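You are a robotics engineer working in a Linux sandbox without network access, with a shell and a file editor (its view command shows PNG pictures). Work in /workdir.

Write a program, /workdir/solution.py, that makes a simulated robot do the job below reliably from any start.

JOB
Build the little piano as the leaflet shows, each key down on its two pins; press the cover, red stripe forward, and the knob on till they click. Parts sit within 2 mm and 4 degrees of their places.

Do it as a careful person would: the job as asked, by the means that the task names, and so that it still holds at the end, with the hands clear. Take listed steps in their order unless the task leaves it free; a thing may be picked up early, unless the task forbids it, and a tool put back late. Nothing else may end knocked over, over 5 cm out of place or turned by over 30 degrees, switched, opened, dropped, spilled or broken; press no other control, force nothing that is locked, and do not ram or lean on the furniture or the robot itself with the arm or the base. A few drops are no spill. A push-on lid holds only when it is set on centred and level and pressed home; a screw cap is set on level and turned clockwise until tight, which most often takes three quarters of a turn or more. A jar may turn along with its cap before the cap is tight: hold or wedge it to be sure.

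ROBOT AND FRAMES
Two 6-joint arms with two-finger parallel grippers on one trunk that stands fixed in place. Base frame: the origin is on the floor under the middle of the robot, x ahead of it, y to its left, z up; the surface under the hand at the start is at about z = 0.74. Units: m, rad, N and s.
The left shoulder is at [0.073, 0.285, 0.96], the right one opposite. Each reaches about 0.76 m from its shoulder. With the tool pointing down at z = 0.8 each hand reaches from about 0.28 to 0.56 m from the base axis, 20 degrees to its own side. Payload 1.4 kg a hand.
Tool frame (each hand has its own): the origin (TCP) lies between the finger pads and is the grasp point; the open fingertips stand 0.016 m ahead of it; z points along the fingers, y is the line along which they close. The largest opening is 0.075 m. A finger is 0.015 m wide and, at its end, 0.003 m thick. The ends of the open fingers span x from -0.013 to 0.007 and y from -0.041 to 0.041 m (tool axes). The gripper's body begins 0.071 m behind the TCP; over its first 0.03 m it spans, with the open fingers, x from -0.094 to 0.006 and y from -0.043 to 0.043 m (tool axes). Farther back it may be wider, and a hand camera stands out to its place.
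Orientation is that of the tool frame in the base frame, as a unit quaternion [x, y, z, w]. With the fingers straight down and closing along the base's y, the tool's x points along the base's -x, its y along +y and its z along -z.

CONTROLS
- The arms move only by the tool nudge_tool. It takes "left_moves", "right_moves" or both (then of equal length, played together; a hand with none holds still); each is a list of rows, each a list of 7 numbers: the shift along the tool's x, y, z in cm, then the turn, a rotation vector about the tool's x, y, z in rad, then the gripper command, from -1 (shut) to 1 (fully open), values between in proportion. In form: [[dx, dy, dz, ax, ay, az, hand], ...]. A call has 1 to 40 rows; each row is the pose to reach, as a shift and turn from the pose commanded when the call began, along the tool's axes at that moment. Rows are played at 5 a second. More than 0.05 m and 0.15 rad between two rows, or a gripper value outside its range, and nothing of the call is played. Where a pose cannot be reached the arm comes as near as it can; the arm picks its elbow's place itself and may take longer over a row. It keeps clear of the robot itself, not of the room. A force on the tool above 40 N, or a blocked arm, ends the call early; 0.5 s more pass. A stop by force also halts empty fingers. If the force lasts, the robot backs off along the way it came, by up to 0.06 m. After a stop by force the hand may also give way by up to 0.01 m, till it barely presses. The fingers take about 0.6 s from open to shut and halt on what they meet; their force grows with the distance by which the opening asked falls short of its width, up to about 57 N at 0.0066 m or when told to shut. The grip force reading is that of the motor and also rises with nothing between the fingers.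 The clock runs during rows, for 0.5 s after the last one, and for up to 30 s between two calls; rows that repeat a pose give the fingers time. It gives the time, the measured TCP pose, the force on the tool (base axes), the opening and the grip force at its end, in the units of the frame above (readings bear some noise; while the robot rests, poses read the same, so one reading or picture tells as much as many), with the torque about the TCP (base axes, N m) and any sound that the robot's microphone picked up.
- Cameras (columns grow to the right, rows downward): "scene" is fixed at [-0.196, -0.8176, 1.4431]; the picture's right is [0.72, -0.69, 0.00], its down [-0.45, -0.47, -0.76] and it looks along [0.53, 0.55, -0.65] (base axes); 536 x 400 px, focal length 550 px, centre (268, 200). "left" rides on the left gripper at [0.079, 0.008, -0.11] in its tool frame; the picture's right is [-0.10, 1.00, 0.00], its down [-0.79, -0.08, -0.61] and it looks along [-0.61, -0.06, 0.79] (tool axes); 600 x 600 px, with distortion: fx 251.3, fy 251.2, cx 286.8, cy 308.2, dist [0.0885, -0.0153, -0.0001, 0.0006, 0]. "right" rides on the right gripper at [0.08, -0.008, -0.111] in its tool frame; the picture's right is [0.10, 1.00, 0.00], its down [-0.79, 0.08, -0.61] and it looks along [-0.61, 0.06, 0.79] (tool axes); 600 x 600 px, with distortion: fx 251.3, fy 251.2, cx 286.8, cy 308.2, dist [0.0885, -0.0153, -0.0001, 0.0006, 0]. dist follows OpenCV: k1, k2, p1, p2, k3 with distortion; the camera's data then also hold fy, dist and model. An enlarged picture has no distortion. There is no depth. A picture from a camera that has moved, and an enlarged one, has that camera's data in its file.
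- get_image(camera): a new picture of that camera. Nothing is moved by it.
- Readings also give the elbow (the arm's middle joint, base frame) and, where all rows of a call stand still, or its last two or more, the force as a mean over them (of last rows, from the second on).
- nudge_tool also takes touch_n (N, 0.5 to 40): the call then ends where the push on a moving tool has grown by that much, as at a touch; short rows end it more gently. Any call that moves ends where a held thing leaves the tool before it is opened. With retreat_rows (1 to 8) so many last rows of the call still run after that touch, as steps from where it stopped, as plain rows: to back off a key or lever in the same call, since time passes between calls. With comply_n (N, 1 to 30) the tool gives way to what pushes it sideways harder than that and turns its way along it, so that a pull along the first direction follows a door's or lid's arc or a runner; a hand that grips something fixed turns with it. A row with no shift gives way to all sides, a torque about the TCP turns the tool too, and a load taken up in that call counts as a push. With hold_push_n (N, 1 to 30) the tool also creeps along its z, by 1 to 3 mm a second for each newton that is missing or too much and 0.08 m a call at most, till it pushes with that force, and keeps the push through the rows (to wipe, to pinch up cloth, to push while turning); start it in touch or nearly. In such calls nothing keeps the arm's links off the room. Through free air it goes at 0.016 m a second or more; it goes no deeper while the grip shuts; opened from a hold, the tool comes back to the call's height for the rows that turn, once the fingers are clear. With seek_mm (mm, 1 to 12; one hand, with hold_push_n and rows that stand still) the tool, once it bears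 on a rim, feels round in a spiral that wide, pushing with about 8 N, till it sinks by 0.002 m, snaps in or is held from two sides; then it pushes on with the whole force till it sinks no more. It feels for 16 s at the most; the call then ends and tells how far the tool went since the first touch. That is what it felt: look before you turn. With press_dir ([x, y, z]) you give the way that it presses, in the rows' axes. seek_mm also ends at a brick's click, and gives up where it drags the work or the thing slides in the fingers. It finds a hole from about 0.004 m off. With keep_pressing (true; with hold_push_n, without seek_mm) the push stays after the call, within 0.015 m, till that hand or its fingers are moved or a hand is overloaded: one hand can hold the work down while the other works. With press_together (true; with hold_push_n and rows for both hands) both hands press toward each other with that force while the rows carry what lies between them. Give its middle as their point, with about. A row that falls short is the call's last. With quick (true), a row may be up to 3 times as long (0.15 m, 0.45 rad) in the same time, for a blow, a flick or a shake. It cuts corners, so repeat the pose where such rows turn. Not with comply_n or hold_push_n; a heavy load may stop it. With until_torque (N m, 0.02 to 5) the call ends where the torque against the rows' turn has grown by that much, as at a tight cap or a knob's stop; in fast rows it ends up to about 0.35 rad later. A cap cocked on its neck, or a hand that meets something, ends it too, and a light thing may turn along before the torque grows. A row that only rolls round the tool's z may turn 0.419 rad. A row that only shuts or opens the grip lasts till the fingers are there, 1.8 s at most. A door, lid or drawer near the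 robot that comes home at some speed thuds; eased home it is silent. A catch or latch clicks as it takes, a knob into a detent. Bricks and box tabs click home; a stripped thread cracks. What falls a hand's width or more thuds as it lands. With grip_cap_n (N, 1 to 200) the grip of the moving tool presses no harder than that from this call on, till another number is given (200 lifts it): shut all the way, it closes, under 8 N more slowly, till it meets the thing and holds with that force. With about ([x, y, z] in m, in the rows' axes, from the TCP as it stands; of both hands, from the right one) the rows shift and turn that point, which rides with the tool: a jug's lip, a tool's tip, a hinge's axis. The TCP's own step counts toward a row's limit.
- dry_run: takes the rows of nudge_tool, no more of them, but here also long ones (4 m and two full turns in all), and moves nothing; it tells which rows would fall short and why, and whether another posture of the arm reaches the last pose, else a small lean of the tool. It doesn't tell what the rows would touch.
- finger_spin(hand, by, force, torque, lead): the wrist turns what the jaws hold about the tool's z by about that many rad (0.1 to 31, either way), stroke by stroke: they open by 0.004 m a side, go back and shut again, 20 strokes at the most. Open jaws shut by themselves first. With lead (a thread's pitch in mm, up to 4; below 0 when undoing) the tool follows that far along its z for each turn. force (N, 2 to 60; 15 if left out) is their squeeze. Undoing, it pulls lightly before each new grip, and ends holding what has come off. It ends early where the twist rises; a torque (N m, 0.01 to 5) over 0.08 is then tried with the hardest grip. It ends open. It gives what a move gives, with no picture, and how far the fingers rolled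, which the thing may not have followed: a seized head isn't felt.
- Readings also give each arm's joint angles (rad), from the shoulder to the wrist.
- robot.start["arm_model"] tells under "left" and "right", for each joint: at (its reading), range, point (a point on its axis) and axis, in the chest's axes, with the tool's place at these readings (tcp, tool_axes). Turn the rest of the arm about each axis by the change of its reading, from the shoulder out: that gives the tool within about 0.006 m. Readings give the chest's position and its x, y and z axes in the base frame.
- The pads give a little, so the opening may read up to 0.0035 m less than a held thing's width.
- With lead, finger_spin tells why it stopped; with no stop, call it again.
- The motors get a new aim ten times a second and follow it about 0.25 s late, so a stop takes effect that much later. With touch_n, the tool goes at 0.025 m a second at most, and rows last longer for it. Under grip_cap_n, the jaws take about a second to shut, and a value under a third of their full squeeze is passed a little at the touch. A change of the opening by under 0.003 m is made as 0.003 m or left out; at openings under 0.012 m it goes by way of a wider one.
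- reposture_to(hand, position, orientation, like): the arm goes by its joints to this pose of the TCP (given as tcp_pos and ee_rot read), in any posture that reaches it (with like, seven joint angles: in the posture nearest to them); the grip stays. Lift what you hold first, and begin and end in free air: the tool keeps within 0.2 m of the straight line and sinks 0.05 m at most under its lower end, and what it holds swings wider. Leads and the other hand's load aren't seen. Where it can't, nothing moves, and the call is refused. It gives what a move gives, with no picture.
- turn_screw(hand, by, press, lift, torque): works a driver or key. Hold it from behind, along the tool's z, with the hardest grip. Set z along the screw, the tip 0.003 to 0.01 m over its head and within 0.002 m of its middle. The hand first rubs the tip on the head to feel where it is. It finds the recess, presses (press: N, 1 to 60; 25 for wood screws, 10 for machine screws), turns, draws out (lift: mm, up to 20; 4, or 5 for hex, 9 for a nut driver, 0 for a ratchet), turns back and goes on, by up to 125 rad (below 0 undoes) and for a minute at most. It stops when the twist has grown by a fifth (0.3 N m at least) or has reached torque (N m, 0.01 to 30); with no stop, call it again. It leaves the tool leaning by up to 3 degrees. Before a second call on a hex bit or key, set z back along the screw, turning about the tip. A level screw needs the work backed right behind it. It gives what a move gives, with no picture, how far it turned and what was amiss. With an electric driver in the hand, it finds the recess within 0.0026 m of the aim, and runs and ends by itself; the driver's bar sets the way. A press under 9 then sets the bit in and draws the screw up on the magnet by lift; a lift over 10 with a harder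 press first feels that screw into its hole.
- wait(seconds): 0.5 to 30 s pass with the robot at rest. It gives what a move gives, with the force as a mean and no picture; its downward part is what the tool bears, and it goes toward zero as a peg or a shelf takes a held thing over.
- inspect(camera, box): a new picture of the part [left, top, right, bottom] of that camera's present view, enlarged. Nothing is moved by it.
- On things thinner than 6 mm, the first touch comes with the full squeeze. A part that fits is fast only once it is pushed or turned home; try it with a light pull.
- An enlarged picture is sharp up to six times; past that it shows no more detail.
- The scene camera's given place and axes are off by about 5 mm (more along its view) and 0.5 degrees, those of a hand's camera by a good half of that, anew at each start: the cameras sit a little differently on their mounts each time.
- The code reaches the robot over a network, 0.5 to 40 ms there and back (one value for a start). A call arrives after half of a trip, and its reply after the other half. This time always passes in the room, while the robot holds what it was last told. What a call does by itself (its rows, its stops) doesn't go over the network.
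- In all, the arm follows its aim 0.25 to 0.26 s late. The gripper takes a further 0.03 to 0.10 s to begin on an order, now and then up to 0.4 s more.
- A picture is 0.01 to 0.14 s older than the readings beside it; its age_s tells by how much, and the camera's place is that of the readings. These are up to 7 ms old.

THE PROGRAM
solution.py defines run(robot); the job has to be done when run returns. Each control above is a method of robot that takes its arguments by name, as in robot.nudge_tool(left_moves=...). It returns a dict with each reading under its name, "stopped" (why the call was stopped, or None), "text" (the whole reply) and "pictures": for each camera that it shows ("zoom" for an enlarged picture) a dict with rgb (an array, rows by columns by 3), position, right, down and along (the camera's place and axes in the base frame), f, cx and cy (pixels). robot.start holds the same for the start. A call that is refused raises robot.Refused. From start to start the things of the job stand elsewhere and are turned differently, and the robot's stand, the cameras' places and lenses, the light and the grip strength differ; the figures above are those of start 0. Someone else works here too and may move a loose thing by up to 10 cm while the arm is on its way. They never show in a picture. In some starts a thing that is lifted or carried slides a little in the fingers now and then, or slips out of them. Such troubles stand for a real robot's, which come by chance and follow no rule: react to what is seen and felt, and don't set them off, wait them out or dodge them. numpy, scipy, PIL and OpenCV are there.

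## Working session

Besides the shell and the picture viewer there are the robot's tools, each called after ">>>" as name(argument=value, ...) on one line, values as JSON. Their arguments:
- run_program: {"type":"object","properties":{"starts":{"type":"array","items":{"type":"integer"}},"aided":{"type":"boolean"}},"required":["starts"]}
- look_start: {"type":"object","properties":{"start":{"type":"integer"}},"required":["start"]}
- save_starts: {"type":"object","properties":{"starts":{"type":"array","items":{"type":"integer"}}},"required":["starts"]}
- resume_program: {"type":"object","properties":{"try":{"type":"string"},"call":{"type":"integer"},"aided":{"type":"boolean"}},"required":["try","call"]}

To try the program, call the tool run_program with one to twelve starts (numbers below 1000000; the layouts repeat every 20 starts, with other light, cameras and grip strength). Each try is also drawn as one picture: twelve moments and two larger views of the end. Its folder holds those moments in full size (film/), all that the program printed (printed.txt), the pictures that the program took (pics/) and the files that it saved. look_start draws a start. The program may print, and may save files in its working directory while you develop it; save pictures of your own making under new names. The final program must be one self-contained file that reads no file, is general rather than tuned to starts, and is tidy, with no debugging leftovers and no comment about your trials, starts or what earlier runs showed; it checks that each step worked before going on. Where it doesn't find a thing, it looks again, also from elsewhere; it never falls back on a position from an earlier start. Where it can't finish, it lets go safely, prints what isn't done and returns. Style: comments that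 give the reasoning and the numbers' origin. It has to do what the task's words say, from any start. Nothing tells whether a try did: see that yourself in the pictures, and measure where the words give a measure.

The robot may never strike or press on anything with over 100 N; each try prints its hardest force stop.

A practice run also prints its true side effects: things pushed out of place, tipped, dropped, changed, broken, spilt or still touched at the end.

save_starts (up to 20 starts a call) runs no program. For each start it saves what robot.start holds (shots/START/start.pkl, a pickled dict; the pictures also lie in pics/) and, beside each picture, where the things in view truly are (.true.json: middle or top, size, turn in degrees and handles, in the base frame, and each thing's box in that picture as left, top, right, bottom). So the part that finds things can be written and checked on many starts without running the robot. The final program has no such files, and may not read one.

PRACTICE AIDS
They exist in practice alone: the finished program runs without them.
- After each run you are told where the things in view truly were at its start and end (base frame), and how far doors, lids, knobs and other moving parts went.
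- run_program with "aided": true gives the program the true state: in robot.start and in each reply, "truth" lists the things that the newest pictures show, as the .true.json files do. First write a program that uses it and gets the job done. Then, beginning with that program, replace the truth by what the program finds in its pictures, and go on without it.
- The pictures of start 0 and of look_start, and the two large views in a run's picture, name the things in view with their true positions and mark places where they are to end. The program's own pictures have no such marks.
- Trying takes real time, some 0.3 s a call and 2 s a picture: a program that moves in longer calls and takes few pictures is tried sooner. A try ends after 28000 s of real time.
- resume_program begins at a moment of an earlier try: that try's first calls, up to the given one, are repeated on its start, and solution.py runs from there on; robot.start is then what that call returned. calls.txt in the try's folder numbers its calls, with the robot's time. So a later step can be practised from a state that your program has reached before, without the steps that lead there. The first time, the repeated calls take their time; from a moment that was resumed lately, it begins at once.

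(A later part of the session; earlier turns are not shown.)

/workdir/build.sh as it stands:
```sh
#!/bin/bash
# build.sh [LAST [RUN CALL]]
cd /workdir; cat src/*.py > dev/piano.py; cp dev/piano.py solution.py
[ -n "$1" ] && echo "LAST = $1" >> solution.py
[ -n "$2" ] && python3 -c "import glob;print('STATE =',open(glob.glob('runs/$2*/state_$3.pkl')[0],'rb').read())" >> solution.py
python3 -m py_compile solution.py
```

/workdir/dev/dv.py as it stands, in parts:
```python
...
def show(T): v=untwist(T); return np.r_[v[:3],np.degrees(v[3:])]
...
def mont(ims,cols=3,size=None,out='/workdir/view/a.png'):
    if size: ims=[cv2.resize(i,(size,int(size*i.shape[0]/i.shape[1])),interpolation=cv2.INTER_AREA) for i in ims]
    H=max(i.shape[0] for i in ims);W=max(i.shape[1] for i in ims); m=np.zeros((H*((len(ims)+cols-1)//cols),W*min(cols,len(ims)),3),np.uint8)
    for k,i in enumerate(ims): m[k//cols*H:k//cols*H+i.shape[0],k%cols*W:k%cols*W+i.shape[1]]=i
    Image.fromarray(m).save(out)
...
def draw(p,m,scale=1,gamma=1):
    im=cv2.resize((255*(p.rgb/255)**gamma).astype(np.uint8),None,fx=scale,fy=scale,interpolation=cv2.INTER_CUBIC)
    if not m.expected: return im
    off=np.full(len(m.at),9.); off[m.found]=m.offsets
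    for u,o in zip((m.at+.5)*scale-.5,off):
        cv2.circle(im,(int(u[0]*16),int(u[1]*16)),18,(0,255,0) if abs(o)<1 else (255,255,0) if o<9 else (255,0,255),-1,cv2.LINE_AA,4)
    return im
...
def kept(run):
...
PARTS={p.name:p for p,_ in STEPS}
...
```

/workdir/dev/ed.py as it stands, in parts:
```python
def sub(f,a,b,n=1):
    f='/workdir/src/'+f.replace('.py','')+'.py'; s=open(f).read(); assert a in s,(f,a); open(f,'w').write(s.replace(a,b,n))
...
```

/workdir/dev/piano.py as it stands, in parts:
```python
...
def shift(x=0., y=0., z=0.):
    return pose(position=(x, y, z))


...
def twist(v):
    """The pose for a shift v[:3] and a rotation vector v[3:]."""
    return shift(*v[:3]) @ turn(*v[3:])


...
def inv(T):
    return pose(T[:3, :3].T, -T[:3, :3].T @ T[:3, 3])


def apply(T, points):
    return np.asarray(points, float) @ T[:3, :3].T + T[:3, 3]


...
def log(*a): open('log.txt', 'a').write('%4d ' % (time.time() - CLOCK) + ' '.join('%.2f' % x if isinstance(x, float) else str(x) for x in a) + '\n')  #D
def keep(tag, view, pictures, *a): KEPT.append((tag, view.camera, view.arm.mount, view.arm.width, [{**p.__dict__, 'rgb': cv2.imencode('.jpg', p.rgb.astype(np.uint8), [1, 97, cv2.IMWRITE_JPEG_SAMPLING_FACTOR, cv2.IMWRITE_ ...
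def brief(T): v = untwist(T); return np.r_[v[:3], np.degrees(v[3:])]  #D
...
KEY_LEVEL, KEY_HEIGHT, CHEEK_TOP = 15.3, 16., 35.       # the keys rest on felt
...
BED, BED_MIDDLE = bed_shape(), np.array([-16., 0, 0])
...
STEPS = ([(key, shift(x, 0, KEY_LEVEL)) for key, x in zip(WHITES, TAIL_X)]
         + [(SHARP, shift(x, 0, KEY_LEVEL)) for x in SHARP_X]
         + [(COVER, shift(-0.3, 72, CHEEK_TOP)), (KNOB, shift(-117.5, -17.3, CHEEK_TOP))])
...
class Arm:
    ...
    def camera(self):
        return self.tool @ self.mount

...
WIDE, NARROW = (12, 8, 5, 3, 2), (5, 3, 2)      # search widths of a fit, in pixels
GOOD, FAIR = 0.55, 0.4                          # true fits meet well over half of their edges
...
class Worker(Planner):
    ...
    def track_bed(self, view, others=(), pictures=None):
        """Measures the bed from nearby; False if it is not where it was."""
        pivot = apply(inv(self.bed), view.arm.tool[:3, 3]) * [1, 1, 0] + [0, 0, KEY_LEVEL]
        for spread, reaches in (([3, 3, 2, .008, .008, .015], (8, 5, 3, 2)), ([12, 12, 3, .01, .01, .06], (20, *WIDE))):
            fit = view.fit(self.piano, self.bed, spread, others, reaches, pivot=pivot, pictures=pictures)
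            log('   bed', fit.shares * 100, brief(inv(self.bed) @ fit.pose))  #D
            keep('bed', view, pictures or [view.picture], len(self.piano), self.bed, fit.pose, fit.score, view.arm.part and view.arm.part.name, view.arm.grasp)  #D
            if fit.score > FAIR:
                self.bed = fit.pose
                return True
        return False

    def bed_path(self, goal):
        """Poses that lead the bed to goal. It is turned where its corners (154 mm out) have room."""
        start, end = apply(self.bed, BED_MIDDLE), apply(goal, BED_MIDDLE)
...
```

```bash
cd /workdir; grep -n -E "pick |again|survey|calibrated|bed at|closer" runs/052_start219/log.txt | cut -c1-170 | head -64; echo; grep -n -E "pick |again|survey|calibrated|bed at|closer" runs/052_start216/log.txt | cut -c1-170 | head -28
```

```text
15:  67 calibrated [0.5 0.6 1.  1.2 0.5 2.6 2.4 1.5 0.6 2.  1.3 1.3] -0.15 [27.9 -6.3 24.2 73.9 -4.8 28.9] [ 22.6  -6.5  12.2  17.5 -14.8  35.3]
16:  85 survey [279.5 232. ] {} G89/100 F90/100 C91/100 E75/100 knob88/100
17: 108 survey [379.5 232. ] {} D92/100 A90/100 G92/100 C92/100 F89/100 knob85/100
18: 128 survey [ 279.5 -358. ] {} top C90/100 sharp80/72 sharp78/57 sharp82/54 sharp86/51
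19: 151 survey [ 379.5 -358. ] {} top C91/100 cover89/100 sharp73/84 sharp64/61 sharp81/25 sharp82/28 sharp78/44
20: 168 survey [197.8 194.2] {'distance': 280.0} C89/100 G91/100 E83/100 F92/100
21: 184 survey [457.7 202.8] {'distance': 280.0} A92/100 D89/100
22: 199 survey [ 470.3 -396.9] {'distance': 280.0} cover90/100
23: 215 survey [ 357.8 -488.7] {'distance': 280.0} sharp80/43 sharp85/83 sharp88/65 sharp79/85
24: 220 survey [279.5 232. ] {'roll': 1.2, 'distance': 320.0} G88/100 A87/100 D85/100 C90/100 E87/100
25: 222 survey [379.5 232. ] {'roll': 1.2, 'distance': 320.0} D84/100 A92/100 C87/100 E85/100 G84/100 F90/100
26: 226 survey [ 279.5 -358. ] {'roll': 1.2, 'distance': 320.0} B93/100 top C94/100
27: 229 survey [ 379.5 -358. ] {'roll': 1.2, 'distance': 320.0} B88/100 top C90/100
29: 229 bed at [ 313.5  -59.   743.8   -0.    -0.  -176.2] 30.24 goal [280.  -54.  743.8   0.    0.  -90. ] 1.95 [0. 0. 0.]
36: 248 bed at [287.7 -58.4 744.7  -0.5   0.2 -90.9] 1.79 goal [280.  -58.4 744.7   0.    0.  -90. ] 1.81 [-6.4  3.6  0. ]
38: 248 pick C left back0 pitch0 slant0 cost0.0 room 20.00
39: 254    again 0.16 1.00 [-5.5 11.8  1.   0.5  0.3  0.9] 743.74
40: 258 survey [249.2 197.8] {} F86/100 G92/100 C92/100 A77/100 E73/100
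41: 260 survey [243.4 210.5] {'distance': 280.0} G91/100 F92/100 C91/100 A91/100 E87/100
42: 260 pick C left back0 pitch0 slant0 cost0.0 room 20.00
43: 264    again 0.93 1.00 [-2.9 -0.5  1.5  0.5 -0.3  0.2] 743.44
46: 268    closer 0.93 [-1.7 -1.5 -0.4  0.3 -0.4 -0.4]
47: 268    at pick [ 0.1  0.6 -0.5]
88: 316 pick D left back0 pitch0 slant0 cost0.0 room 20.00
89: 320    again 0.93 1.00 [-7.  10.2  1.4 -0.3  0.  -1.5] 742.88
92: 324    closer 0.93 [-1.3 -2.6 -0.6  0.2  0.  -0.3]
93: 324    at pick [ 0.8 -0.7  0.7]
134: 369 pick E left back0 pitch0 slant6 cost0.3 room 7.00
135: 373    again 0.07 1.00 [-8.1 -3.   4.8  2.7  0.8 -2. ] 746.06
136: 373 pick E left back0 pitch0 slant6 cost0.3 room 20.00
137: 375    again 0.93 1.00 [-4.  -0.4  1.4  0.2  0.1 -0. ] 744.08
140: 377    closer 0.93 [-1.6 -1.8  0.2 -0.   0.  -0.3]
141: 378    at pick [-1.5  2.   0.5]
169: 407 pick F left back0 pitch0 slant0 cost0.0 room 7.00
170: 410    again 0.93 1.00 [-7.1 11.7  0.7 -0.7 -0.3 -1.3] 744.05
175: 414    closer 0.93 [-1.8 -1.8 -1.5  0.2 -0.4 -0.3]
176: 415    at pick [ 0.   1.3 -0.3]
211: 455 pick G left back0 pitch0 slant0 cost0.0 room 7.00
212: 458    again 0.16 1.00 [-7.2  1.2  1.3 -0.9 -0.1 -1.5] 742.31
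213: 458 pick G left back0 pitch0 slant0 cost0.0 room 20.00
214: 460    again 0.93 1.00 [-3.3 -0.4  1.7  0.1  0.3  0.1] 743.75
217: 463    closer 0.93 [-1.8 -2.  -0.6  0.1 -0.1 -0.3]
218: 463    at pick [-2.1 -1.  -0.9]
244: 490 pick A left back0 pitch0 slant0 cost0.0 room 7.00
245: 493    again 0.18 1.00 [-7.5 -0.1  1.7 -1.4 -0.1 -1.5] 742.67
246: 493 pick A left back0 pitch0 slant0 cost0.0 room 20.00
247: 495    again 0.93 1.00 [-3.  -0.6  2.6  0.6  0.3  0.4] 743.82
250: 498    closer 0.93 [-1.4 -2.1 -1.5 -0.   0.  -0.2]
251: 498    at pick [-1.7  0.8 -1.5]
275: 523 pick B right back0 pitch0 slant-6 cost0.3 room 20.00
276: 530    again 0.93 1.00 [ 3.1 -0.7 -0.1  0.2 -0.2 -0.4] 743.23
279: 532    closer 0.93 [ 0.1 -0.8  0.4 -0.1 -0.   0.2]
280: 533    at pick [-1.9  1.1 -0.9]
304: 560 pick top C right back0 pitch0 slant0 cost0.0 room 17.21
305: 565    again 0.92 1.00 [ 1.9 -0.1 -0.3  0.3  0.1 -0.3] 743.51
308: 568    closer 0.00 [ 0.  0.  0. -0. -0. -0.]
309: 568 pick top C right back0 pitch0 slant0 cost0.0 room 19.18
310: 571    again 0.00 1.00 [ 0.  0. -0. -0. -0. -0.] 743.51
311: 573 survey [ 260.8 -374.5] {} top C92/100
312: 575 survey [ 204.1 -351.9] {'distance': 280.0} top C88/100
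313: 575 pick top C right back0 pitch0 slant-6 cost0.3 room 20.00
314: 578    again 0.92 1.00 [ 2.3  0.5 -0.1  0.2 -0.2 -0.5] 743.00
317: 581    closer 0.92 [ 0.3 -1.7  0.4 -0.2 -0.   0.1]
318: 581    at pick [-1.2  0.3 -0.1]

15:  71 calibrated [1.5 1.1 1.5 1.2 0.6 2.4 1.6 0.9 0.9 2.7 1.2 1.1] -0.38 [ -3.9   1.1   9.6 -19.4 -80.9  42.7] [-31.4 -10.3  26.3  38.6 -38.2  73.4]
16:  90 survey [379.6 131.8] {} G94/100 F90/100 A91/100 C89/100 E78/100 D91/100 knob90/100
17: 114 survey [479.6 131.8] {} A91/100 G90/100 D91/100 F92/100 C93/100 knob95/100
18: 132 survey [ 379.6 -458.2] {} B93/100 top C88/100 cover80/100 sharp69/62 sharp70/67 sharp79/74 sharp85/70 sharp79/32
19: 149 survey [ 479.6 -458.2] {} cover80/100 sharp57/85 sharp77/69 sharp86/47
20: 164 survey [316.4 131.8] {'distance': 280.0} G92/100 C90/100 E81/100 F88/100
21: 179 survey [ 294.2 -432.2] {'distance': 280.0} B93/100 top C92/100 sharp73/57 sharp80/68 sharp88/68 sharp79/60
22: 193 survey [ 442.1 -406. ] {'distance': 280.0} sharp74/50 sharp71/20 sharp82/36
24: 193 bed at [ 413.7 -157.1  743.6    0.     0.   176.2] 30.54 goal [ 374.2 -133.9  743.6    0.     0.   -80. ] 14.86 [0. 0. 0.]
31: 214 bed at [ 396.4 -140.6  743.2    0.     0.2  -81.1] 17.68 goal [ 351.3 -100.8  743.2    0.     0.   -90. ] 14.49 [-16.    5.3   0. ]
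38: 231 bed at [335.9 -89.6 744.6   0.    0.3 -89.8] 9.51 goal [ 351.3 -109.6  744.6    0.     0.   -90. ] 14.03 [-3.6 -3.6  0. ]
40: 231 pick C left back0 pitch-10 slant0 cost0.3 room 20.00
41: 236    again 0.05 1.00 [-7.5  7.4 -0.1  0.   0.1  2.4] 741.60
42: 240 survey [367.1 127.6] {} G93/100 F90/100 C90/100 E76/100
43: 242 survey [360.2 172.6] {'distance': 280.0} G92/100 F90/100 A94/100 C90/100 E81/100
44: 242 pick C left back0 pitch0 slant0 cost0.0 room 13.99
45: 246    again 0.93 1.00 [-3.  -1.7 -1.  -0.3  0.3 -0.1] 739.97
48: 249    closer 0.93 [-1.1 -2.4 -0.2  0.1 -0.2 -0.3]
49: 250    at pick [-1.6  0.9 -0.8]
82: 286 pick D left back0 pitch0 slant-6 cost0.3 room 20.00
83: 291    again 0.14 1.00 [ 4.   1.4  2.8 -0.3  2.2 -2.1] 743.50
84: 294 survey [576.4 123.5] {} A93/100 D93/100 F87/100
85: 297 survey [567.  152.9] {'distance': 280.0} D92/100 A92/100
86: 297 pick D left back0 pitch0 slant-6 cost0.3 room 18.24
87: 301    again 0.92 1.00 [-2.6 -0.1 -2.3  0.2  1.5  0.1] 738.33
90: 304    closer 0.92 [-1.2 -4.   0.2  0.   0.1 -0.4]
91: 304    at pick [-0.4 -0.2  0.4]
118: 338 pick E left back0 pitch0 slant0 cost0.0 room 7.00
```

```bash
cd /workdir; awk '/CHECKPOINT .* top C/,/CHECKPOINT .* sharp/' runs/052_start219/log.txt | grep -v -E " land |held " | cut -c1-170 | tail -85
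```

```text
 624    closer 0.92 [ 0.1 -0.9  0.5 -0.1 -0.   0.1]
 624    at pick [-0.5  0.7  0.3]
 626    width 21.70 [   0.     4.3   25.8  127.1 -127.1    0.3]
 632    bed [94.2 88.3] [-0.3  0.4 -0.1  0.1  0.1  0. ]
 632    hold [83.2 91.3] [107.4  38.4] [ 0.3 -0.6  0.2 -0.2  0.   0.1]
 632   holes [ 7.3 -4.5 46.   5.5 -4.5 46.3]
 637    bed [94.9 85.8] [ 1.4  0.8  0.1 -0.  -0.  -0.3]
 637    hold [82.2 75. ] [87.1 31.5] [-0.  -0.   0.1 -0.1  0.   0.1]
 637   holes [-1.4 -0.2 24.4 -0.7 -0.2 24.8]
 640    bed [96.8 84.5] [ 0.2 -0.1 -0.1 -0.1 -0.1 -0.1]
 640    hold [87.7 91.3] [119.3  38.4] [ 0. -0. -0. -0.  0. -0.]
 640   holes [-0.  -0.3 24.9  0.1 -0.3 24.5]
 642    glide 10.90 [ 1.1  0.2 10.4  1.2  0.2 11. ] [0.1, -0.4, 0.1]
 643    bed [93.8 89.4] [-0.4  0.1  0.1  0.   0.4  0.1]
 643    hold [95.4 84.9] [138.3  47.6] [-0.   0.  -0.1  0.   0.1 -0. ]
 643   holes [ 1.4 -0.  10.7  1.3 -0.  11.3]
 646    bed [94.8 88.6] [-0.1 -0.9  0.2 -0.  -0.4  0. ]
 646    hold [87.6 91.3] [117.3  38.4] [-0.  0. -0. -0.  0.  0.]
 646   holes [ 3.9 -4.2 35.1  3.8 -4.2 37. ]
 649    bed [96.3 87.1] [ 0.6  0.9 -0.6  0.   0.1 -0.1]
 649    hold [90.3 91.3] [126.4  38.4] [-0. -0.  0. -0.  0.  0.]
 649   holes [ 0.7 -0.3 25.7  0.5 -0.3 26. ]
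 659    bed [95.1 87.8] [-0.4 -0.1  0.1  0.1  0.1  0. ]
 659    hold [88.5 91.3] [123.   38.4] [-0.  -0.   0.   0.   0.   0.1]
 659   holes [ 0.8  0.7 24.6  0.7  0.7 24.3]
 670    bed [97.2 86.7] [ 0.   0.1  0.  -0.1 -0.1  0. ]
 670    hold [90.4 91.3] [128.4  38.4] [-0.  -0.   0.1 -0.1  0.1  0. ]
 670   holes [ 0.3  0.4 23.7  0.3  0.4 23.8]
 672    glide 11.01 [-0.8 -1.2 11.7 -0.  -1.2 12.3] [0.6, -0.5, 1.0]
 673    bed [94.3 90.6] [-1.8 -1.2 -0.1  0.1  0.2  0.3]
 673    hold [94.2 85.7] [138.5  41.2] [-0.   0.  -0.1  0.1  0.1 -0. ]
 673   holes [ 1.2 -0.3 12.1  1.3 -0.3 12.7]
 678    bed [94.  88.5] [ 1.5  0.1  0.5  0.  -0.3 -0.1]
 678    hold [84.8 91.3] [117.8  38.4] [-0.  -0.   0.1 -0.1  0.1  0. ]
 678   holes [ 0.1 -3.4 36.7  0.9 -3.4 38.6]
 681    bed [95.1 83.1] [ 0.5  1.2 -0.2 -0.1  0.1 -0.2]
 681    hold [84.2 91.3] [80.8 38.3] [-0. -0. -0.  0.  0. -0.]
 681   holes [-1.6 -0.7 26.1 -1.4 -0.7 25.7]
 691    bed [93.3 87.8] [-0.   0.1 -0.5  0.1  0.1 -0. ]
 691    hold [90.3 91.3] [118.3  38.4] [-0.1  0.   0.6  0.3  0.  -0.1]
 691   holes [-0.6  0.6 26.4 -0.9  0.6 26.4]
 694    bed [96.5 86.2] [ 0.  -0.1  0.5 -0.1 -0.1 -0. ]
 694    hold [91.6 91.3] [120.   38.4] [-0.   0.  -0.   0.1  0.  -0. ]
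 694   holes [ 0.3  0.1 24.4  0.3  0.1 23.5]
 695    glide 11.56 [ 0.7 -1.3 11.5  0.4 -1.3 12. ] [-0.5, 0.4, 0.9]
 696    bed [93.9 89.6] [-0.3  0.1 -0.2  0.   0.2  0.1]
 696    hold [97.1 92.9] [130.1  48.3] [-0.   0.  -0.   0.1  0.1 -0. ]
 696   holes [ 0.9 -1.5 12.   0.4 -1.5 12.5]
 699    bed [95.5 88. ] [ 0.6 -0.1  0.8  0.  -0.3 -0.1]
 699    hold [87.3 91.3] [108.3  38.4] [-0.  0. -0. -0.  0.  0.]
 699   holes [ 2.4 -2.7 36.2  2.4 -2.7 38.3]
 703    bed [96.1 87.4] [-0.3  0.1 -0.8  0.1  0.1  0. ]
 703    hold [91.1 75. ] [121.1  31.5] [-0.  0.  0. -0.  0.  0.]
 703   holes [ 0.7 -1.  25.1  1.1 -1.  25.8]
 709    bed [96.7 83.4] [-0.2 -0.2  0.1 -0.1 -0.   0.1]
 709    hold [93.  91.3] [122.7  38.4] [-0. -0.  0. -0.  0. -0.]
 709   holes [ 0.2  0.1 23.8 -0.1  0.1 23.6]
 711    glide 11.54 [ 0.8 -0.6 19.1  0.4 -0.6 18.7] [-0.1, 0.6, 6.2]
 712    bed [96.6 84.3] [ 0.2  0.1 -0.2  0.1 -0.   0. ]
 712    hold [93.  91.3] [123.7  38.4] [-0.   0.2 -0.1  0.9 -0.   0.1]
 712   holes [ 0.6 -0.4 20.1  0.3 -0.4 17.9]
 715    bed [95.8 88.6] [ 0.4 -0.7 -0.  -0.1 -0.2 -0.1]
 715    hold [85.  91.3] [106.3  38.4] [ 0. -0.  0.  0. -0. -0.]
 715   holes [ 0.5  0.6 47.3  0.6  0.6 45.6]
 718    bed [96.4 87.7] [-0.4  0.3  0.5 -0.   0.2 -0. ]
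 718    hold [91.  91.3] [119.1  38.4] [-0.  0. -0.  0.  0.  0.]
 718   holes [ 0.7 -1.6 24.6  0.6 -1.6 25.7]
 726    bed [96.6 86.1] [-0.1  0.  -0.4  0.1 -0.1  0.1]
 726    hold [92.1 91.3] [118.8  38.4] [-0.  0.  0. -0.  0. -0.]
 726   holes [ 0.6 -0.9 25.3  0.4 -0.9 25.3]
 733    bed [96.5 86.2] [ 0.2  0.2  0.3 -0.   0.1 -0.1]
 733    hold [92.9 91.3] [120.7  38.4] [ 0. -0.  0. -0.  0. -0.]
 733   holes [-1.   0.9 25.2 -0.9  0.9 25.5]
 741    bed [96.4 85.8] [-0.3 -0.1 -0.3  0.1 -0.1  0. ]
 741    hold [91.5 91.3] [119.   38.4] [-0.  0. -0.  0.  0. -0.]
 741   holes [ 0.2  0.8 25.4  0.7  0.8 25.1]
 747    bed [92.9 86.4] [ 0.   0.2 -0.4 -0.   0.2 -0.1]
 747    hold [90.8 91.3] [116.2  38.4] [ 0.  0. -0.  0.  0. -0.]
 747   holes [ 0.1  0.  25.6  0.1  0.  25.9]
 748    glide 11.54 [-0.6 -0.3 10.6  0.1 -0.3 11.2] [-0.3, -0.3, 0.8]
 750    bed [93.7 91.6] [-0.2 -0.4  0.4 -0.1  0.1  0.1]
 750    hold [97.2 93.9] [134.   58.3] [-0.   0.  -0.   0.1 -0.  -0. ]
 750   holes [-0.4 -0.  10.5  0.2 -0.  10.7]
 754   felt -0.30 0 [-0.1, -0.6, 6.6]
 755 CHECKPOINT 609 sharp
```

```bash
cd /workdir; awk '/CHECKPOINT .* knob/,0' runs/052_start211/log.txt | grep -v -E "held " | cut -c1-170 | head -60; echo; awk '/CHECKPOINT .* stock/,/CHECKPOINT .* C$/' runs/052_start209/log.txt | cut -c1-200
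```

```text
 760 CHECKPOINT 657 knob
 760 pick knob left back0 pitch20 slant0 cost1.4 room 20.00
 764    again 0.78 1.00 [ 4.7  0.5  2.8  0.1 -0.9 -0. ] 742.58
 765    land [-2.4 -0.6 -4.1] [ 0.7 -5.  -0.2 -2.1  2.5 -0.6] 503
 765    land [-1.6 -0.1 -3.9] [ 0.9 -9.5  0.3 -2.9  1.4 -1.2] 503
 767    closer 0.75 [-0.5 -1.   0.1 -0.1 -0.1 -0. ]
 767    at pick [3.1 0.7 7.4]
 768    land [-2.8 -0.7 -3.6] [ 1.3 -9.8 -6.4 -1.7  1.2 -1.5] 502
 769    land [ 0.3 -0.7 -0.1] [  2.3  -7.9 -11.    2.2  -0.2   1.2] 502
 770    at pick [4.2 0.1 8.9]
 771    land [2.6 0.7 4.1] [ 1.6 -6.3 -5.6  1.4  1.1  0.3] 502
 772    land [-0.1  0.4 -3. ] [  1.9 -12.4  -0.1   0.   -1.1  -0.4] 502
 773    land [-2.4 -0.3 -4. ] [  1.4 -15.6  -2.2  -0.8   0.3  -1.2] 502
 774    at pick [-0.   0.4  2.9]
 774    width 22.20 [   0.    -5.5   23.9 -116.3  116.3   20.6]
 779    bed [18.2  9.5] [-3.4  3.1  2.5  0.6 -0.8 -0.4]
 779    bed [58.5 56.4] [-4.9 -9.7 -8.6  0.2  1.4 -0.2]
 779    hold [68.  80.4] [78.4 68.1] [ 0.3 -0.3 -0.5  0.9  0.2  0. ]
 779   holes [ 4.4  6.  44.9]
 781    land [ 2.5 -1.3  5.1] [-0.2 -9.1  0.9 -2.9  3.4 -4.5] 349
 783    land [ 1.1 -1.   1.7] [ 0.4 -7.7  3.2 -4.3  2.6 -3.2] 349
 784    land [ 0.8 -0.5  0.6] [ 1.  -5.9  1.6 -1.1  1.2 -2.3] 349
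 786    bed [43.3 17. ] [ 3.8  0.5  3.5  0.7  0.8 -0. ]
 786    bed [88.6 93.6] [ 5.   4.6  7.6  0.  -1.6  0.1]
 786    hold [76.6 94.9] [105.4 107.7] [-0.  -0.2  0.2  0.2 -0.   0. ]
 786   holes [-3.4 -3.9 11.7]
 789    land [-0.3 -0.4  0.1] [ 1.6 -6.9  3.6 -3.9  0.8 -0.1] 353
 790    bed [89.6 94.8] [ 0.3  0.  -0.1  0.   0.  -0. ]
 790    hold [74.9 94.8] [102.7 107.1] [ 0.  -0.   0.  -0.1  0.1  0. ]
 790   holes [ 0.  -0.4 15.2]
 792    glide 0.00 [-0.3  0.2  1.4] [1.2, -0.5, 3.7]
 794    bed [91.7 92.1] [-0.6 -0.4 -0.4  0.   0.  -0.1]
 794    hold [77.7 95.1] [110.1 117.3] [-0.  -0.  -0.  -0.1  0.1  0. ]
 794   holes [0.2 0.3 1.8]
 798 PLAY left None snap 22.20 []
 799   pressed 1 [0.2 0.8 0.8]

 191 CHECKPOINT 122 stock
 191 bed at [350.1 -87.5 743.9   0.    0.  -89.8] 3.35 goal [333.3 -47.5 743.9   0.    0.  -90. ] 0.97 [0. 0. 0.]
 191 stroke left 44.80 [-117.4   14.    36.  -127.3  127.3    0. ] 5 5
 195    bed [18.7  7.2] [-0.7 -1.3  0.6 -0.   0.   1.8]
 195    bed [18.9  7.2] [-0.7 -1.1  1.4  0.  -0.1  1.9]
 200 bed at [277.5 -90.  743.8   0.   -0.1 -87.8] 0.44 goal [333.3 -50.  743.8   0.    0.  -90. ] 0.80 [0. 0. 0.]
 200 CHECKPOINT 129 C
```

```bash
cd /workdir; cat > dev/t60.py <<'E'
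import glob,re,numpy as np
# when did things get moved: failing looks with near-zero score
for d in sorted(glob.glob('/workdir/runs/0[3-5]*')):
    try: L=open(d+'/log.txt').read().split('\n')
    except: continue
    if not any('calibrated' in l for l in L): continue
    step='-'; out=[]
    for i,l in enumerate(L):
        w=l[5:].split()
        if not w: continue
        if w[0]=='CHECKPOINT': step=' '.join(w[2:])
        if w[0]=='bed' and w[1].startswith('['):
            e=[float(x) for x in re.findall(r'-?\d+\.?\d*',l[5:])]
            if min(e[:2])<40 or np.hypot(*e[2:4])>6: out.append('%s:bed%d/%d(%d)'%(step,e[0],e[1],np.hypot(*e[2:4])))
        if w[0] in('closer','again') and float(w[1])<0.02: out.append('%s:%s'%(step,w[0]))
        if w[0]=='SLIPPED': out.append('%s:SLIP'%step)
    print(d[-12:],' '.join(out))
E
python3 dev/t60.py
```

```text
/031_start21 
/031_start24 
/031_start26 E:closer E:again F:bed0/0(4) F:bed2/2(14) F:SLIP
/031_start27 stock:bed0/0(0) stock:bed0/1(1) knob:bed38/10(3) knob:bed33/6(4)
/031_start29 
/031_start30 B:again
/031_start31 knob:bed25/20(4) knob:bed26/17(6)
/031_start32 D:bed0/3(3) D:bed0/4(8) D:bed50/10(1) D:bed22/40(4) D:SLIP D:bed2/1(0) D:bed41/76(19) D:bed31/71(3) D:bed36/72(3) D:SLIP
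/042_start33 E:again
/042_start34 
/042_start35 
/042_start36 
/042_start37 C:SLIP
/042_start38 
/042_start39 
/042_start51 
044_start100 C:bed74/92(6) cover:SLIP
044_start101 
044_start102 
044_start103 
044_start104 
044_start106 F:SLIP knob:again
044_start107 
044_start112 stock:bed10/1(3) stock:bed37/12(8)
044_start117 stock:bed0/1(2) stock:bed26/9(23)
044_start118 
052_start205 E:closer E:again
052_start208 D:closer D:again
052_start209 stock:bed18/7(1) stock:bed18/7(1)
052_start210 
052_start211 knob:bed18/9(4) knob:bed58/56(10) knob:bed43/17(3) knob:bed88/93(6)
052_start213 top C:closer top C:again
052_start214 
052_start215 
052_start216 knob:again
052_start219 top C:closer top C:again top C:SLIP
```

```bash
cd /workdir; awk '/CHECKPOINT .* D/,0' runs/031_start32/log.txt | grep -v -E "held | land " | cut -c1-150 | head -32; grep "bed at" runs/031_start32/log.txt;  awk '/CHECKPOINT .* F/,0' runs/031_start26/log.txt | grep -v -E "held | land " | cut -c1-150 | head -22
```

```text
 245 CHECKPOINT 161 D
 245 pick D left back0 pitch0 slant0 cost0.0 room 20.00
 250    again 0.93 1.00 [ 1.3 -1.2 -1.2  1.1 -0.4  0.8] 741.14
 253    closer 0.87 [ 0.4 -2.2 -0.1 -0.  -0.  -0.2]
 254    at pick [0.1 1.  2.1]
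 255    at pick [1.1 1.7 1.3]
 256    width 12.30 [   0.     6.7   22.3 -127.2  127.2    0.1]
 272    bed [0.7 3.1] [ 0.2 -3.8 -2.  -0.1 -0.2  0.6]
 272    bed [0.9 4.2] [ 8.1  0.9 -2.5 -0.1 -0.2  2.9]
 316    bed [50.3 10.3] [ 1.5 -0.6  0.3  0.2 -0.2 -0.4]
 316    bed [22.4 40.3] [ 2.4 -3.8  8.1 -0.2 -0.9  3.2]
 341 SLIPPED [ 317.3  102.7  885.6   24.8 -177.9   -0.7]
 344 survey [305.5  99.5] {} D79/100
 347 survey [357.  185.5] {'distance': 280.0} D88/100
 347 pick D left back0 pitch0 slant0 cost0.0 room 7.00
 351    again 0.75 1.00 [-0.4 -2.5  1.1 -0.2 -0.9  0.3] 743.86
 354    closer 0.75 [ 1.7 -1.6  0.   0.  -0.  -0.4]
 355    at pick [0.3 0.5 0.3]
 356    width 12.00 [   0.     5.4   21.3 -127.2  127.2    0.1]
 365    bed [2.6 1.8] [-0.1 -0.5 -0.2  0.  -0.   0. ]
 366    bed [41.  76.2] [  7.6 -17.8   8.5   0.3  -1.3   3.6]
 367    hold [22.9 38.5] [13.8  9.8] [ -1.2   4.    1.5 -10.2  -0.1   0.8]
 377    bed [31.8 71.7] [ 2.2 -2.6  2.9  0.1 -0.6  0.7]
 377    bed [36.6 72.4] [ 2.3 -2.7  2.9  0.2 -0.8  0.5]
 392 SLIPPED [267.1 430.6 975.9  -0.5 179.4  -0.4]
 396 survey [305.5  99.5] {}
 399 survey [256.3 430.5] {}
 403 survey [305.5  99.5] {'roll': 1.2, 'distance': 320.0}
 406 survey [256.3 430.5] {'roll': 1.2, 'distance': 320.0}
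 411 survey [305.5  99.5] {'roll': -1.2, 'distance': 320.0}
 414 survey [256.3 430.5] {'roll': -1.2, 'distance': 320.0}
 417 survey [ 320.  -429.4] {'distance': 300.0} top C92/100 B88/100
 195 bed at [392.6  -0.6 743.5   0.    0.  -88.1] 2.37 goal [341.5 -20.6 743.5   0.    0.  -90. ] 0.20
 216 bed at [354.4 -24.7 742.6  -0.5   0.  -89.3] 0.36 goal [341.5 -24.7 742.6   0.    0.  -90. ] 0.07
 292 CHECKPOINT 204 F
 292 pick F left back0 pitch0 slant0 cost0.0 room 18.28
 297    again 0.93 1.00 [-2.9  0.8 -2.2  0.3  0.2  0.3] 742.78
 300    closer 0.93 [ 0.8 -1.7 -0.6  0.1 -0.1 -0.4]
 301    at pick [-2.1 -1.5 -1.3]
 301    width 11.30 [   0.     3.3   24.2  127.3 -127.3    0. ]
 316    bed [0. 0.] [ 4.1  0.2 -0.1  0.   0.   0.3]
 316    bed [2.1 2.5] [ 3.3 14.6  0.7 -0.   0.  -0.9]
 363 SLIPPED [246.2 -61.6 851.9   4.9 178.3   1.5]
 377 survey [237.6 -65.9] {}
 384 survey [237.6 -65.9] {'roll': 1.2, 'distance': 320.0}
 393 survey [237.6 -65.9] {'roll': -1.2, 'distance': 320.0} F63/100
 409 survey [340.5  66. ] {'roll': -1.2, 'distance': 280.0} G68/100
 419 survey [ 320.  -430.3] {'distance': 300.0} top C92/100
 425 survey [ 480.  -430.3] {'distance': 300.0}
 433 survey [320.  169.7] {'distance': 300.0}
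 438 survey [480.  169.7] {'distance': 300.0}
 448 survey [ 320.  -130.3] {'distance': 300.0}
 455 survey [ 480.  -130.3] {'distance': 300.0}
 463 survey [ 320.  -580.3] {'distance': 300.0}
 467 survey [ 480.  -580.3] {'distance': 300.0}
 476 survey [320.  319.7] {'distance': 300.0}
```

```bash
cd /workdir; grep -B3 -A3 "SLIPPED" runs/04[2-9]*/log.txt runs/05*/log.txt | cut -c6-230
```

```text
042_start37/log.txt- 267    at pick [-1.7  0.4 -0.7]
042_start37/log.txt- 268    width 12.20 [   0.     5.3   24.7  127.2 -127.2    0.1]
042_start37/log.txt- 272 PLAY left stopped in row 17 (left hand): the held thing left the tool; the commanded pose is now the measured one None 0.00 ['t: 279.3', "left joints allow a turn about the tool's z of: [2.793, -1.396
042_start37/log.txt: 272 SLIPPED [ 374.4   60.4  832.     2.7 -179.5   -1. ]
042_start37/log.txt- 275 survey [363.7  55.6] {} G85/100
042_start37/log.txt- 277 survey [363.7  55.6] {'roll': 1.2, 'distance': 320.0}
042_start37/log.txt- 279 survey [363.7  55.6] {'roll': -1.2, 'distance': 320.0} G86/100 E79/100

044_start100/log.txt- 700    at pick [-1.2 -2.1  0.1]
044_start100/log.txt- 701    width 39.10 [ 20.    0.   26.1 180.    0.    0.2]
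044_start100/log.txt- 702 PLAY right stopped in row 8 (right hand): the held thing left the tool; the commanded pose is now the measured one None 0.00 []
044_start100/log.txt: 702 SLIPPED [ 491.6 -463.9  792.2  127.3 -126.8    0.7]
044_start100/log.txt- 703 pick cover right back1 pitch0 slant0 cost0.0 room 20.00
044_start100/log.txt- 705    again 0.89 1.00 [-1.3 -3.   0.3 -0.7 -0.2 -0.3] 743.42
044_start100/log.txt- 706    land [-0.5  0.3  0.4] [ 2.1 -5.4  2.9 -4.6 -1.2  1.4] 433

044_start106/log.txt- 360    at pick [-0.3 -0.4 -0.3]
044_start106/log.txt- 361    width 11.80 [   0.     4.6   25.2 -127.2  127.2    0.1]
044_start106/log.txt- 362 PLAY left stopped in row 9 (left hand): the held thing left the tool; the commanded pose is now the measured one None 0.00 []
044_start106/log.txt: 363 SLIPPED [ 405.   431.7  796.8 -120.9  130.8   -0.3]
044_start106/log.txt- 363 pick F left back0 pitch0 slant0 cost0.0 room 20.00
044_start106/log.txt- 366    again 0.83 1.00 [-1.4  3.6  0.6 -0.1 -0.1  0.3] 745.16
044_start106/log.txt- 366    rim 0.23

045_start36/log.txt- 623    land [-1.4 -1.5 -2.1] [ 0.9 -0.6 -2.6  1.8  0.4  1.7] 471
045_start36/log.txt- 628   felt -14.69 0 [-2.5, 0.6, 5.0]
045_start36/log.txt- 631    land [ 0.4  0.6 -0.3] [ 0.   0.3 -5.3  6.5  2.2 -1.3] 460
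045_start36/log.txt: 632 SLIPPED [ 479.1 -136.2  823.1  128.1 -118.9   19.2]
045_start36/log.txt- 635 survey [ 479.3 -118. ] {}
045_start36/log.txt- 638 survey [ 479.3 -118. ] {'roll': 1.2, 'distance': 320.0}
045_start36/log.txt- 642 survey [ 479.3 -118. ] {'roll': -1.2, 'distance': 320.0}

052_start219/log.txt- 581    at pick [-1.2  0.3 -0.1]
052_start219/log.txt- 587    width 21.70 [   0.     4.8   25.3  127.2 -127.2    0.1]
052_start219/log.txt- 588 PLAY right stopped in row 9 (right hand): the held thing left the tool; the commanded pose is now the measured one None 0.00 []
052_start219/log.txt: 588 SLIPPED [ 206.1 -361.2  795.4 -126.1 -123.8    7.7]
052_start219/log.txt- 610 hunt top C 5 [ 204.5 -351.3] 0.56 [ 219.7 -362.3  745.    15.     0.7 -177.6]
052_start219/log.txt- 613 located 0.72 [ 218.1 -357.   752.8] [-7.6  1.3 99.7] ['0.72/0', '0.64/177', '0.62/133', '0.62/139']
052_start219/log.txt- 617 survey [ 218.1 -357. ] {} top C90/100
```

```bash
cd /workdir/dev; cat ed.py; python3 - <<'E'
from ed import *
sub('i_work','''        pivot = apply(inv(self.bed), view.arm.tool[:3, 3]) * [1, 1, 0] + [0, 0, KEY_LEVEL]
        for spread, reaches in (([3, 3, 2, .008, .008, .015], (8, 5, 3, 2)), ([12, 12, 3, .01, .01, .06], (20, *WIDE))):
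            fit = view.fit(self.piano, self.bed, spread, others, reaches, pivot=pivot, pictures=pictures)
            log('   bed', fit.shares * 100, brief(inv(self.bed) @ fit.pose))  #D
            keep('bed', view, pictures or [view.picture], len(self.piano), self.bed, fit.pose, fit.score, view.arm.part and view.arm.part.name, view.arm.grasp)  #D
            if fit.score > FAIR:
                self.bed = fit.pose
                return True
        return False
''','''        pivot = apply(inv(self.bed), view.arm.tool[:3, 3]) * [1, 1, 0] + [0, 0, KEY_LEVEL]
        fit = view.fit(self.piano, self.bed, [3, 3, 2, .008, .008, .015], others, WIDE[1:], pivot=pivot, pictures=pictures)
        if fit.score < 0.7:         # the other arm may have seen it a centimetre off
            starts = [shift(x, y) for x, y in product((0, -9, 9), repeat=2)]
            wider = view.fit(self.piano, self.bed, [12, 12, 3, .01, .01, .06], others, WIDE, starts, pivot, pictures)
            fit = wider if wider.score > fit.score + 0.05 else fit
        log('   bed', fit.shares * 100, brief(inv(self.bed) @ fit.pose))  #D
        keep('bed', view, pictures or [view.picture], len(self.piano), self.bed, fit.pose, fit.score, view.arm.part and view.arm.part.name, view.arm.grasp)  #D
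        if fit.score > FAIR:
            self.bed = fit.pose
        return fit.score > FAIR
''')
E
cat > t61.py <<'E'
from dv import *
for run in sys.argv[1:]:
    for k in kept(run):
        if k[0]=='bed' and k[6]<0.7:
            tag,v,P,n,guess,fitted,score,name,grasp=k
            piano=[(BED,np.eye(4))]+[(p.shape,s) for p,s in STEPS[:n-1]]
            tool=v.camera@inv(v.mount); others=[(PARTS[name].shape,tool@inv(grasp))] if name else []
            pivot=apply(inv(guess),tool[:3,3])*[1,1,0]+[0,0,KEY_LEVEL]; t=time.process_time()
            starts=[shift(x,y) for x,y in product((0,-9,9),repeat=2)]
            f=v.fit(piano,guess,[12,12,3,.01,.01,.06],others,WIDE,starts,pivot,P)
            print(run,n,name,round(score,2),show(inv(guess)@fitted),'->',round(f.score,2),show(inv(guess)@f.pose),round(time.process_time()-t,1))
E
cd ..; ./build.sh; cd dev; python3 t61.py 052_start211 052_start209 044_start112 044_start117
```

```text
def sub(f,a,b,n=1):
    f='/workdir/src/'+f.replace('.py','')+'.py'; s=open(f).read(); assert a in s,(f,a); open(f,'w').write(s.replace(a,b,n))
def between(f,a,b,new):
    f='/workdir/src/'+f.replace('.py','')+'.py'; s=open(f).read(); i=s.index(a); j=s.index(b,i) if b else len(s); open(f,'w').write(s[:i]+new+s[j:])
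052_start211 15 knob 0.1 [-3.39  3.12  2.47  0.63 -0.84 -0.43] -> 0.61 [ -5.24 -10.91  -8.     0.23   1.53  -0.27] 6.4
052_start211 15 knob 0.56 [-4.9  -9.65 -8.57  0.16  1.45 -0.23] -> 0.61 [ -5.24 -10.91  -8.     0.23   1.53  -0.27] 6.3
052_start211 15 knob 0.17 [ 3.82  0.52  3.46  0.66  0.78 -0.04] -> 0.85 [ 5.    4.6   7.59  0.03 -1.59  0.12] 0.6
052_start209 1 None 0.07 [-0.73 -1.28  0.59 -0.02  0.01  1.79] -> 0.12 [-1.7  19.71 -2.15  0.11  0.04  1.85] 0.3
052_start209 1 None 0.07 [-0.71 -1.13  1.36  0.02 -0.07  1.87] -> 0.12 [-1.7  19.71 -2.15  0.11  0.04  1.85] 0.3
044_start112 1 None 0.02 [ 0.62  3.4  -1.17 -0.02  0.17  0.63] -> 0.12 [ 6.6   4.55 -3.13 -0.13  0.28  5.87] 0.3
044_start112 1 None 0.12 [ 6.67  4.57 -3.31 -0.11  0.2   5.89] -> 0.12 [ 6.6   4.55 -3.13 -0.13  0.28  5.87] 0.3
044_start117 1 None 0.0 [ 0.04  2.56  0.48  0.01 -0.04  0.25] -> 0.1 [-19.45 -13.11  -3.18  -0.03   0.61  -3.16] 0.3
044_start117 1 None 0.1 [-19.42 -13.1   -3.2   -0.03   0.61  -3.16] -> 0.1 [-19.45 -13.11  -3.18  -0.03   0.61  -3.16] 0.3
```

```bash
cd /workdir/dev; cat > t62.py <<'E'
from dv import *
ims=[]
for k in kept('052_start211'):
    if k[0]=='bed' and k[3]==15 and k[6]>0.5 and len(ims)<4:
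        tag,v,P,n,guess,fitted,score,name,grasp=k
        piano=[(BED,np.eye(4))]+[(p.shape,s) for p,s in STEPS[:n-1]]
        tool=v.camera@inv(v.mount); others=[(PARTS[name].shape,tool@inv(grasp))] if name else []
        f=v.fit(piano,fitted,[.01]*3+[1e-4]*3,others,(2,),pictures=P); print(show(fitted),show(tool),f.shares)
        ims+=[cv2.resize(draw(p,m),(600,600)) for p,m in zip(P,f.matches)]
mont(ims,2)
E
python3 t62.py
```

```text
[405.43 -17.48 734.73   0.78   1.69 -91.02] [392.78  93.75 842.32   2.41 162.09   0.45] [0.58 0.59]
[410.03 -22.77 742.15  -0.48   0.42 -90.93] [386.82  98.28 813.22   1.65 161.     1.61] [0.88 0.93]
```

View /workdir/view/a.png

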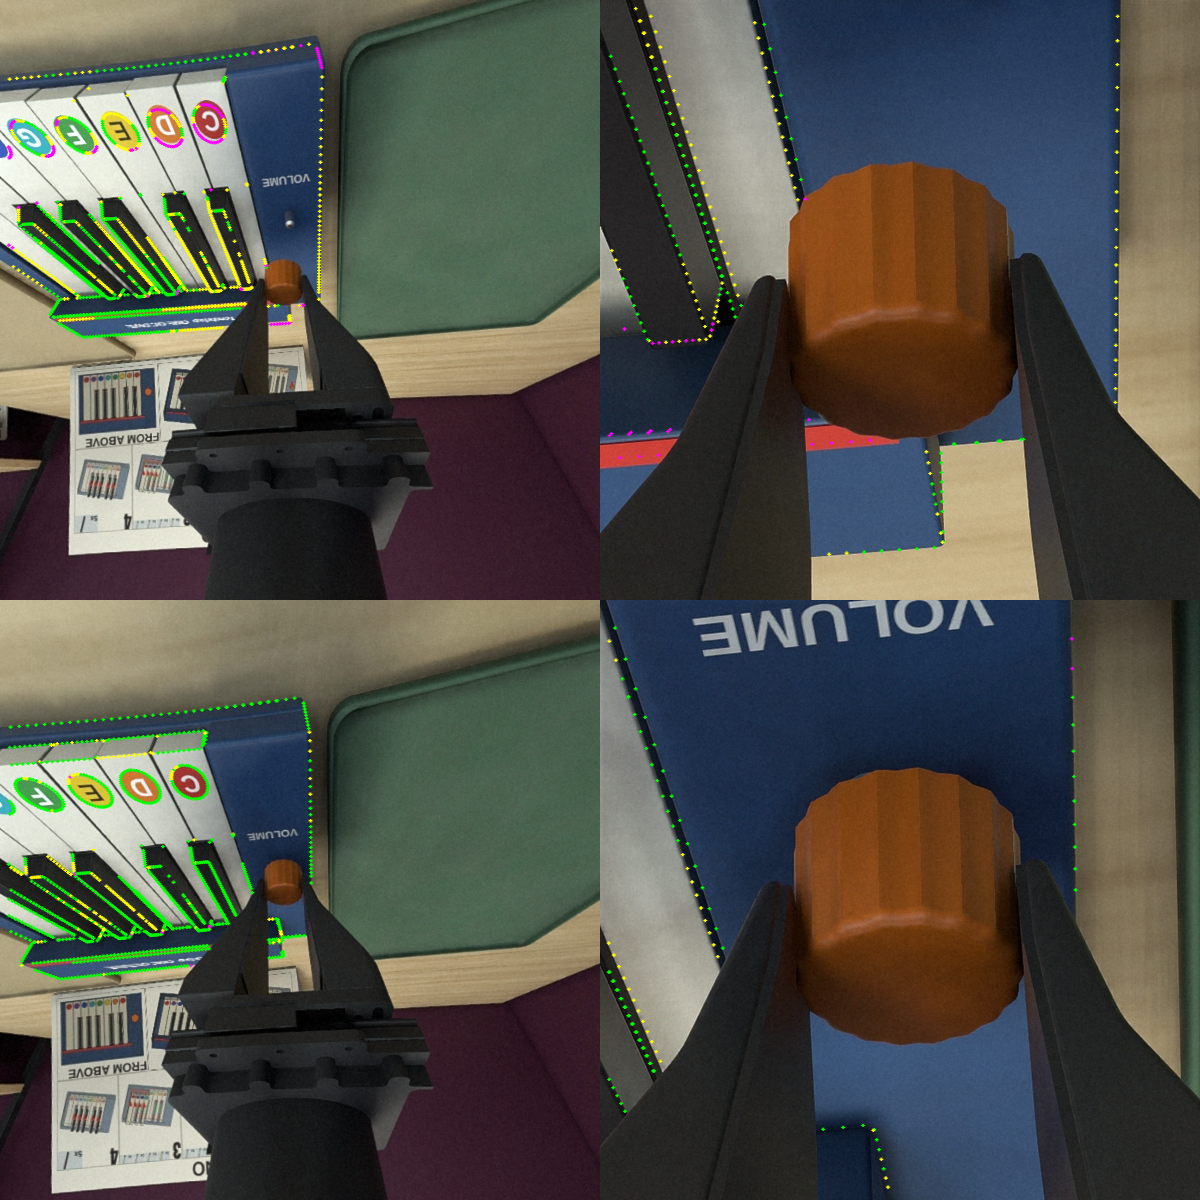

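```bash
cd /workdir/dev; cat > t61.py <<'E'
from dv import *
rng=np.random.default_rng(0); res=[]
for run in sys.argv[1:]:
    K=[k for k in kept(run) if k[0]=='bed' and k[8] is not None]
    for i,k in enumerate(K):
        tag,v,P,n,guess,fitted,score,name,grasp=k
        if not(score<0.7 or i%9==0 or n==15): continue
        piano=[(BED,np.eye(4))]+[(p.shape,s) for p,s in STEPS[:n-1]]
        tool=v.camera@inv(v.mount); others=[(PARTS[name].shape,tool@inv(grasp))] if name else []
        if score>0.7: guess=fitted@twist(rng.normal(size=6)*[6,6,3,.005,.005,.01])
        pivot=apply(inv(guess),tool[:3,3])*[1,1,0]+[0,0,KEY_LEVEL]; t=time.process_time()
        starts=[shift(x,y) for x,y in product((0,-9,9),repeat=2)]
        a=v.fit(piano,guess,[12,12,3,.01,.01,.06],others,(20,*WIDE),pivot=pivot,pictures=P); t1=time.process_time()
        f=v.fit(piano,guess,[12,12,3,.01,.01,.06],others,WIDE,starts,pivot); s1=f.score
        f=v.fit(piano,f.pose,[3,3,2,.008,.008,.015],others,NARROW,pivot=pivot,pictures=P)
        print(run,n,name,round(score,2),'old %.2f'%a.score,'new %.2f %.2f'%(s1,f.score),show(inv(fitted)@f.pose)[:3],round(time.process_time()-t1,1))
E
python3 t61.py 052_start211 052_start214
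```

```text
052_start211 1 C 0.81 old 0.80 new 0.77 0.80 [-0.   -0.01  0.02] 0.4
052_start211 3 E 0.9 old 0.90 new 0.89 0.90 [-0.   -0.01  0.  ] 0.1
052_start211 5 G 0.87 old 0.20 new 0.87 0.87 [0. 0. 0.] 0.8
052_start211 8 top C 0.86 old 0.85 new 0.88 0.85 [ 0.01 -0.01  0.02] 0.5
052_start211 10 sharp 0.82 old 0.82 new 0.80 0.82 [ 0.   -0.01  0.  ] 3.2
052_start211 12 sharp 0.8 old 0.80 new 0.79 0.80 [-0. -0.  0.] 4.5
052_start211 14 cover 0.91 old 0.91 new 0.91 0.91 [-0.    0.01  0.01] 1.2
052_start211 15 knob 0.1 old 0.57 new 0.93 0.60 [ -1.88 -14.25 -10.27] 1.7
052_start211 15 knob 0.56 old 0.57 new 0.93 0.60 [-0.34 -1.35  0.59] 1.7
052_start211 15 knob 0.17 old 0.88 new 0.87 0.87 [1.15 4.1  4.11] 2.2
052_start211 15 knob 0.89 old 0.87 new 0.87 0.87 [ 0.03 -0.04 -0.01] 1.0
052_start211 15 knob 0.9 old 0.90 new 0.90 0.90 [ 0.    0.01 -0.01] 3.4
052_start211 15 knob 0.92 old 0.91 new 0.90 0.91 [ 0.01  0.   -0.  ] 1.0
052_start214 1 C 0.85 old 0.85 new 0.82 0.85 [ 0.   -0.   -0.01] 0.4
052_start214 3 E 0.83 old 0.83 new 0.87 0.83 [-0.   -0.    0.01] 0.4
052_start214 5 G 0.83 old 0.83 new 0.79 0.83 [ 0.   -0.    0.01] 1.0
052_start214 7 B 0.84 old 0.05 new 0.88 0.85 [ 0.    0.01 -0.  ] 0.4
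052_start214 9 sharp 0.85 old 0.85 new 0.86 0.85 [0. 0. 0.] 0.5
052_start214 11 sharp 0.78 old 0.78 new 0.82 0.78 [0.   0.   0.01] 4.4
052_start214 13 sharp 0.75 old 0.75 new 0.74 0.75 [ 0.01 -0.01  0.01] 5.0
052_start214 14 cover 0.84 old 0.84 new 0.85 0.84 [ 0.   -0.02 -0.03] 1.2
052_start214 15 knob 0.87 old 0.19 new 0.87 0.87 [-0.06  0.01  0.04] 4.7
052_start214 15 knob 0.84 old 0.83 new 0.84 0.84 [-0.04 -0.03  0.04] 5.6
052_start214 15 knob 0.82 old 0.82 new 0.83 0.82 [ 0.   -0.   -0.01] 6.1
052_start214 15 knob 0.86 old 0.85 new 0.85 0.85 [ 0.03  0.01 -0.03] 1.0
052_start214 15 knob 0.83 old 0.83 new 0.83 0.83 [ 0.03  0.02 -0.03] 5.7
052_start214 15 knob 0.88 old 0.88 new 0.89 0.88 [ 0.08  0.04 -0.08] 4.6
052_start214 15 knob 0.85 old 0.84 new 0.85 0.85 [ 0.01 -0.01 -0.01] 5.6
052_start214 15 knob 0.83 old 0.82 new 0.83 0.83 [ 0.03  0.03 -0.03] 5.6
052_start214 15 knob 0.84 old 0.84 new 0.85 0.84 [ 0.02  0.01 -0.02] 5.7
```

```bash
cd /workdir; ls runs/052_start211/pics | tail -12; ls runs/052_start211/pics | wc -l; f=$(ls runs/052_start211/pics/*.json | tail -1); cat $f; echo; tail -32 runs/052_start211/calls.txt | cut -c1-150 | head -14; grep -n -B12 -A6 "^ *678" runs/052_start211/calls.txt | cut -c1-160 | head -5
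```

```text
745_left.json
745_left.png
746_zoom.json
746_zoom.png
748_left.json
748_left.png
749_zoom.json
749_zoom.png
752_left.json
752_left.png
753_zoom.json
753_zoom.png
576
{"position": [0.2876, 0.0984, 0.8819], "right": [0.2007, 0.9797, -0.0001], "down": [0.4968, -0.1018, 0.8619], "along": [0.8444, -0.173, -0.5072], "f": 1514.6, "cx": 328.6, "cy": 461.9, "age_s": 0.034}
671 1076.3 s nudge_tool
672 1078.4 s nudge_tool
673 1080.2 s nudge_tool
674 1084.1 s nudge_tool
675 1088.3 s nudge_tool
676 1092.4 s nudge_tool
677 1094.3 s nudge_tool
678 1095.9 s nudge_tool
679 1098.2 s nudge_tool
680 1099.5 s nudge_tool
681 1102.6 s nudge_tool
682 1102.7 s get_image
683 1102.7 s inspect
684 1107.4 s nudge_tool
666-666 1064.6 s get_image
667-667 1064.7 s inspect
668-668 1066.7 s nudge_tool
669-669 1068.2 s nudge_tool
670-670 1072.2 s nudge_tool
```

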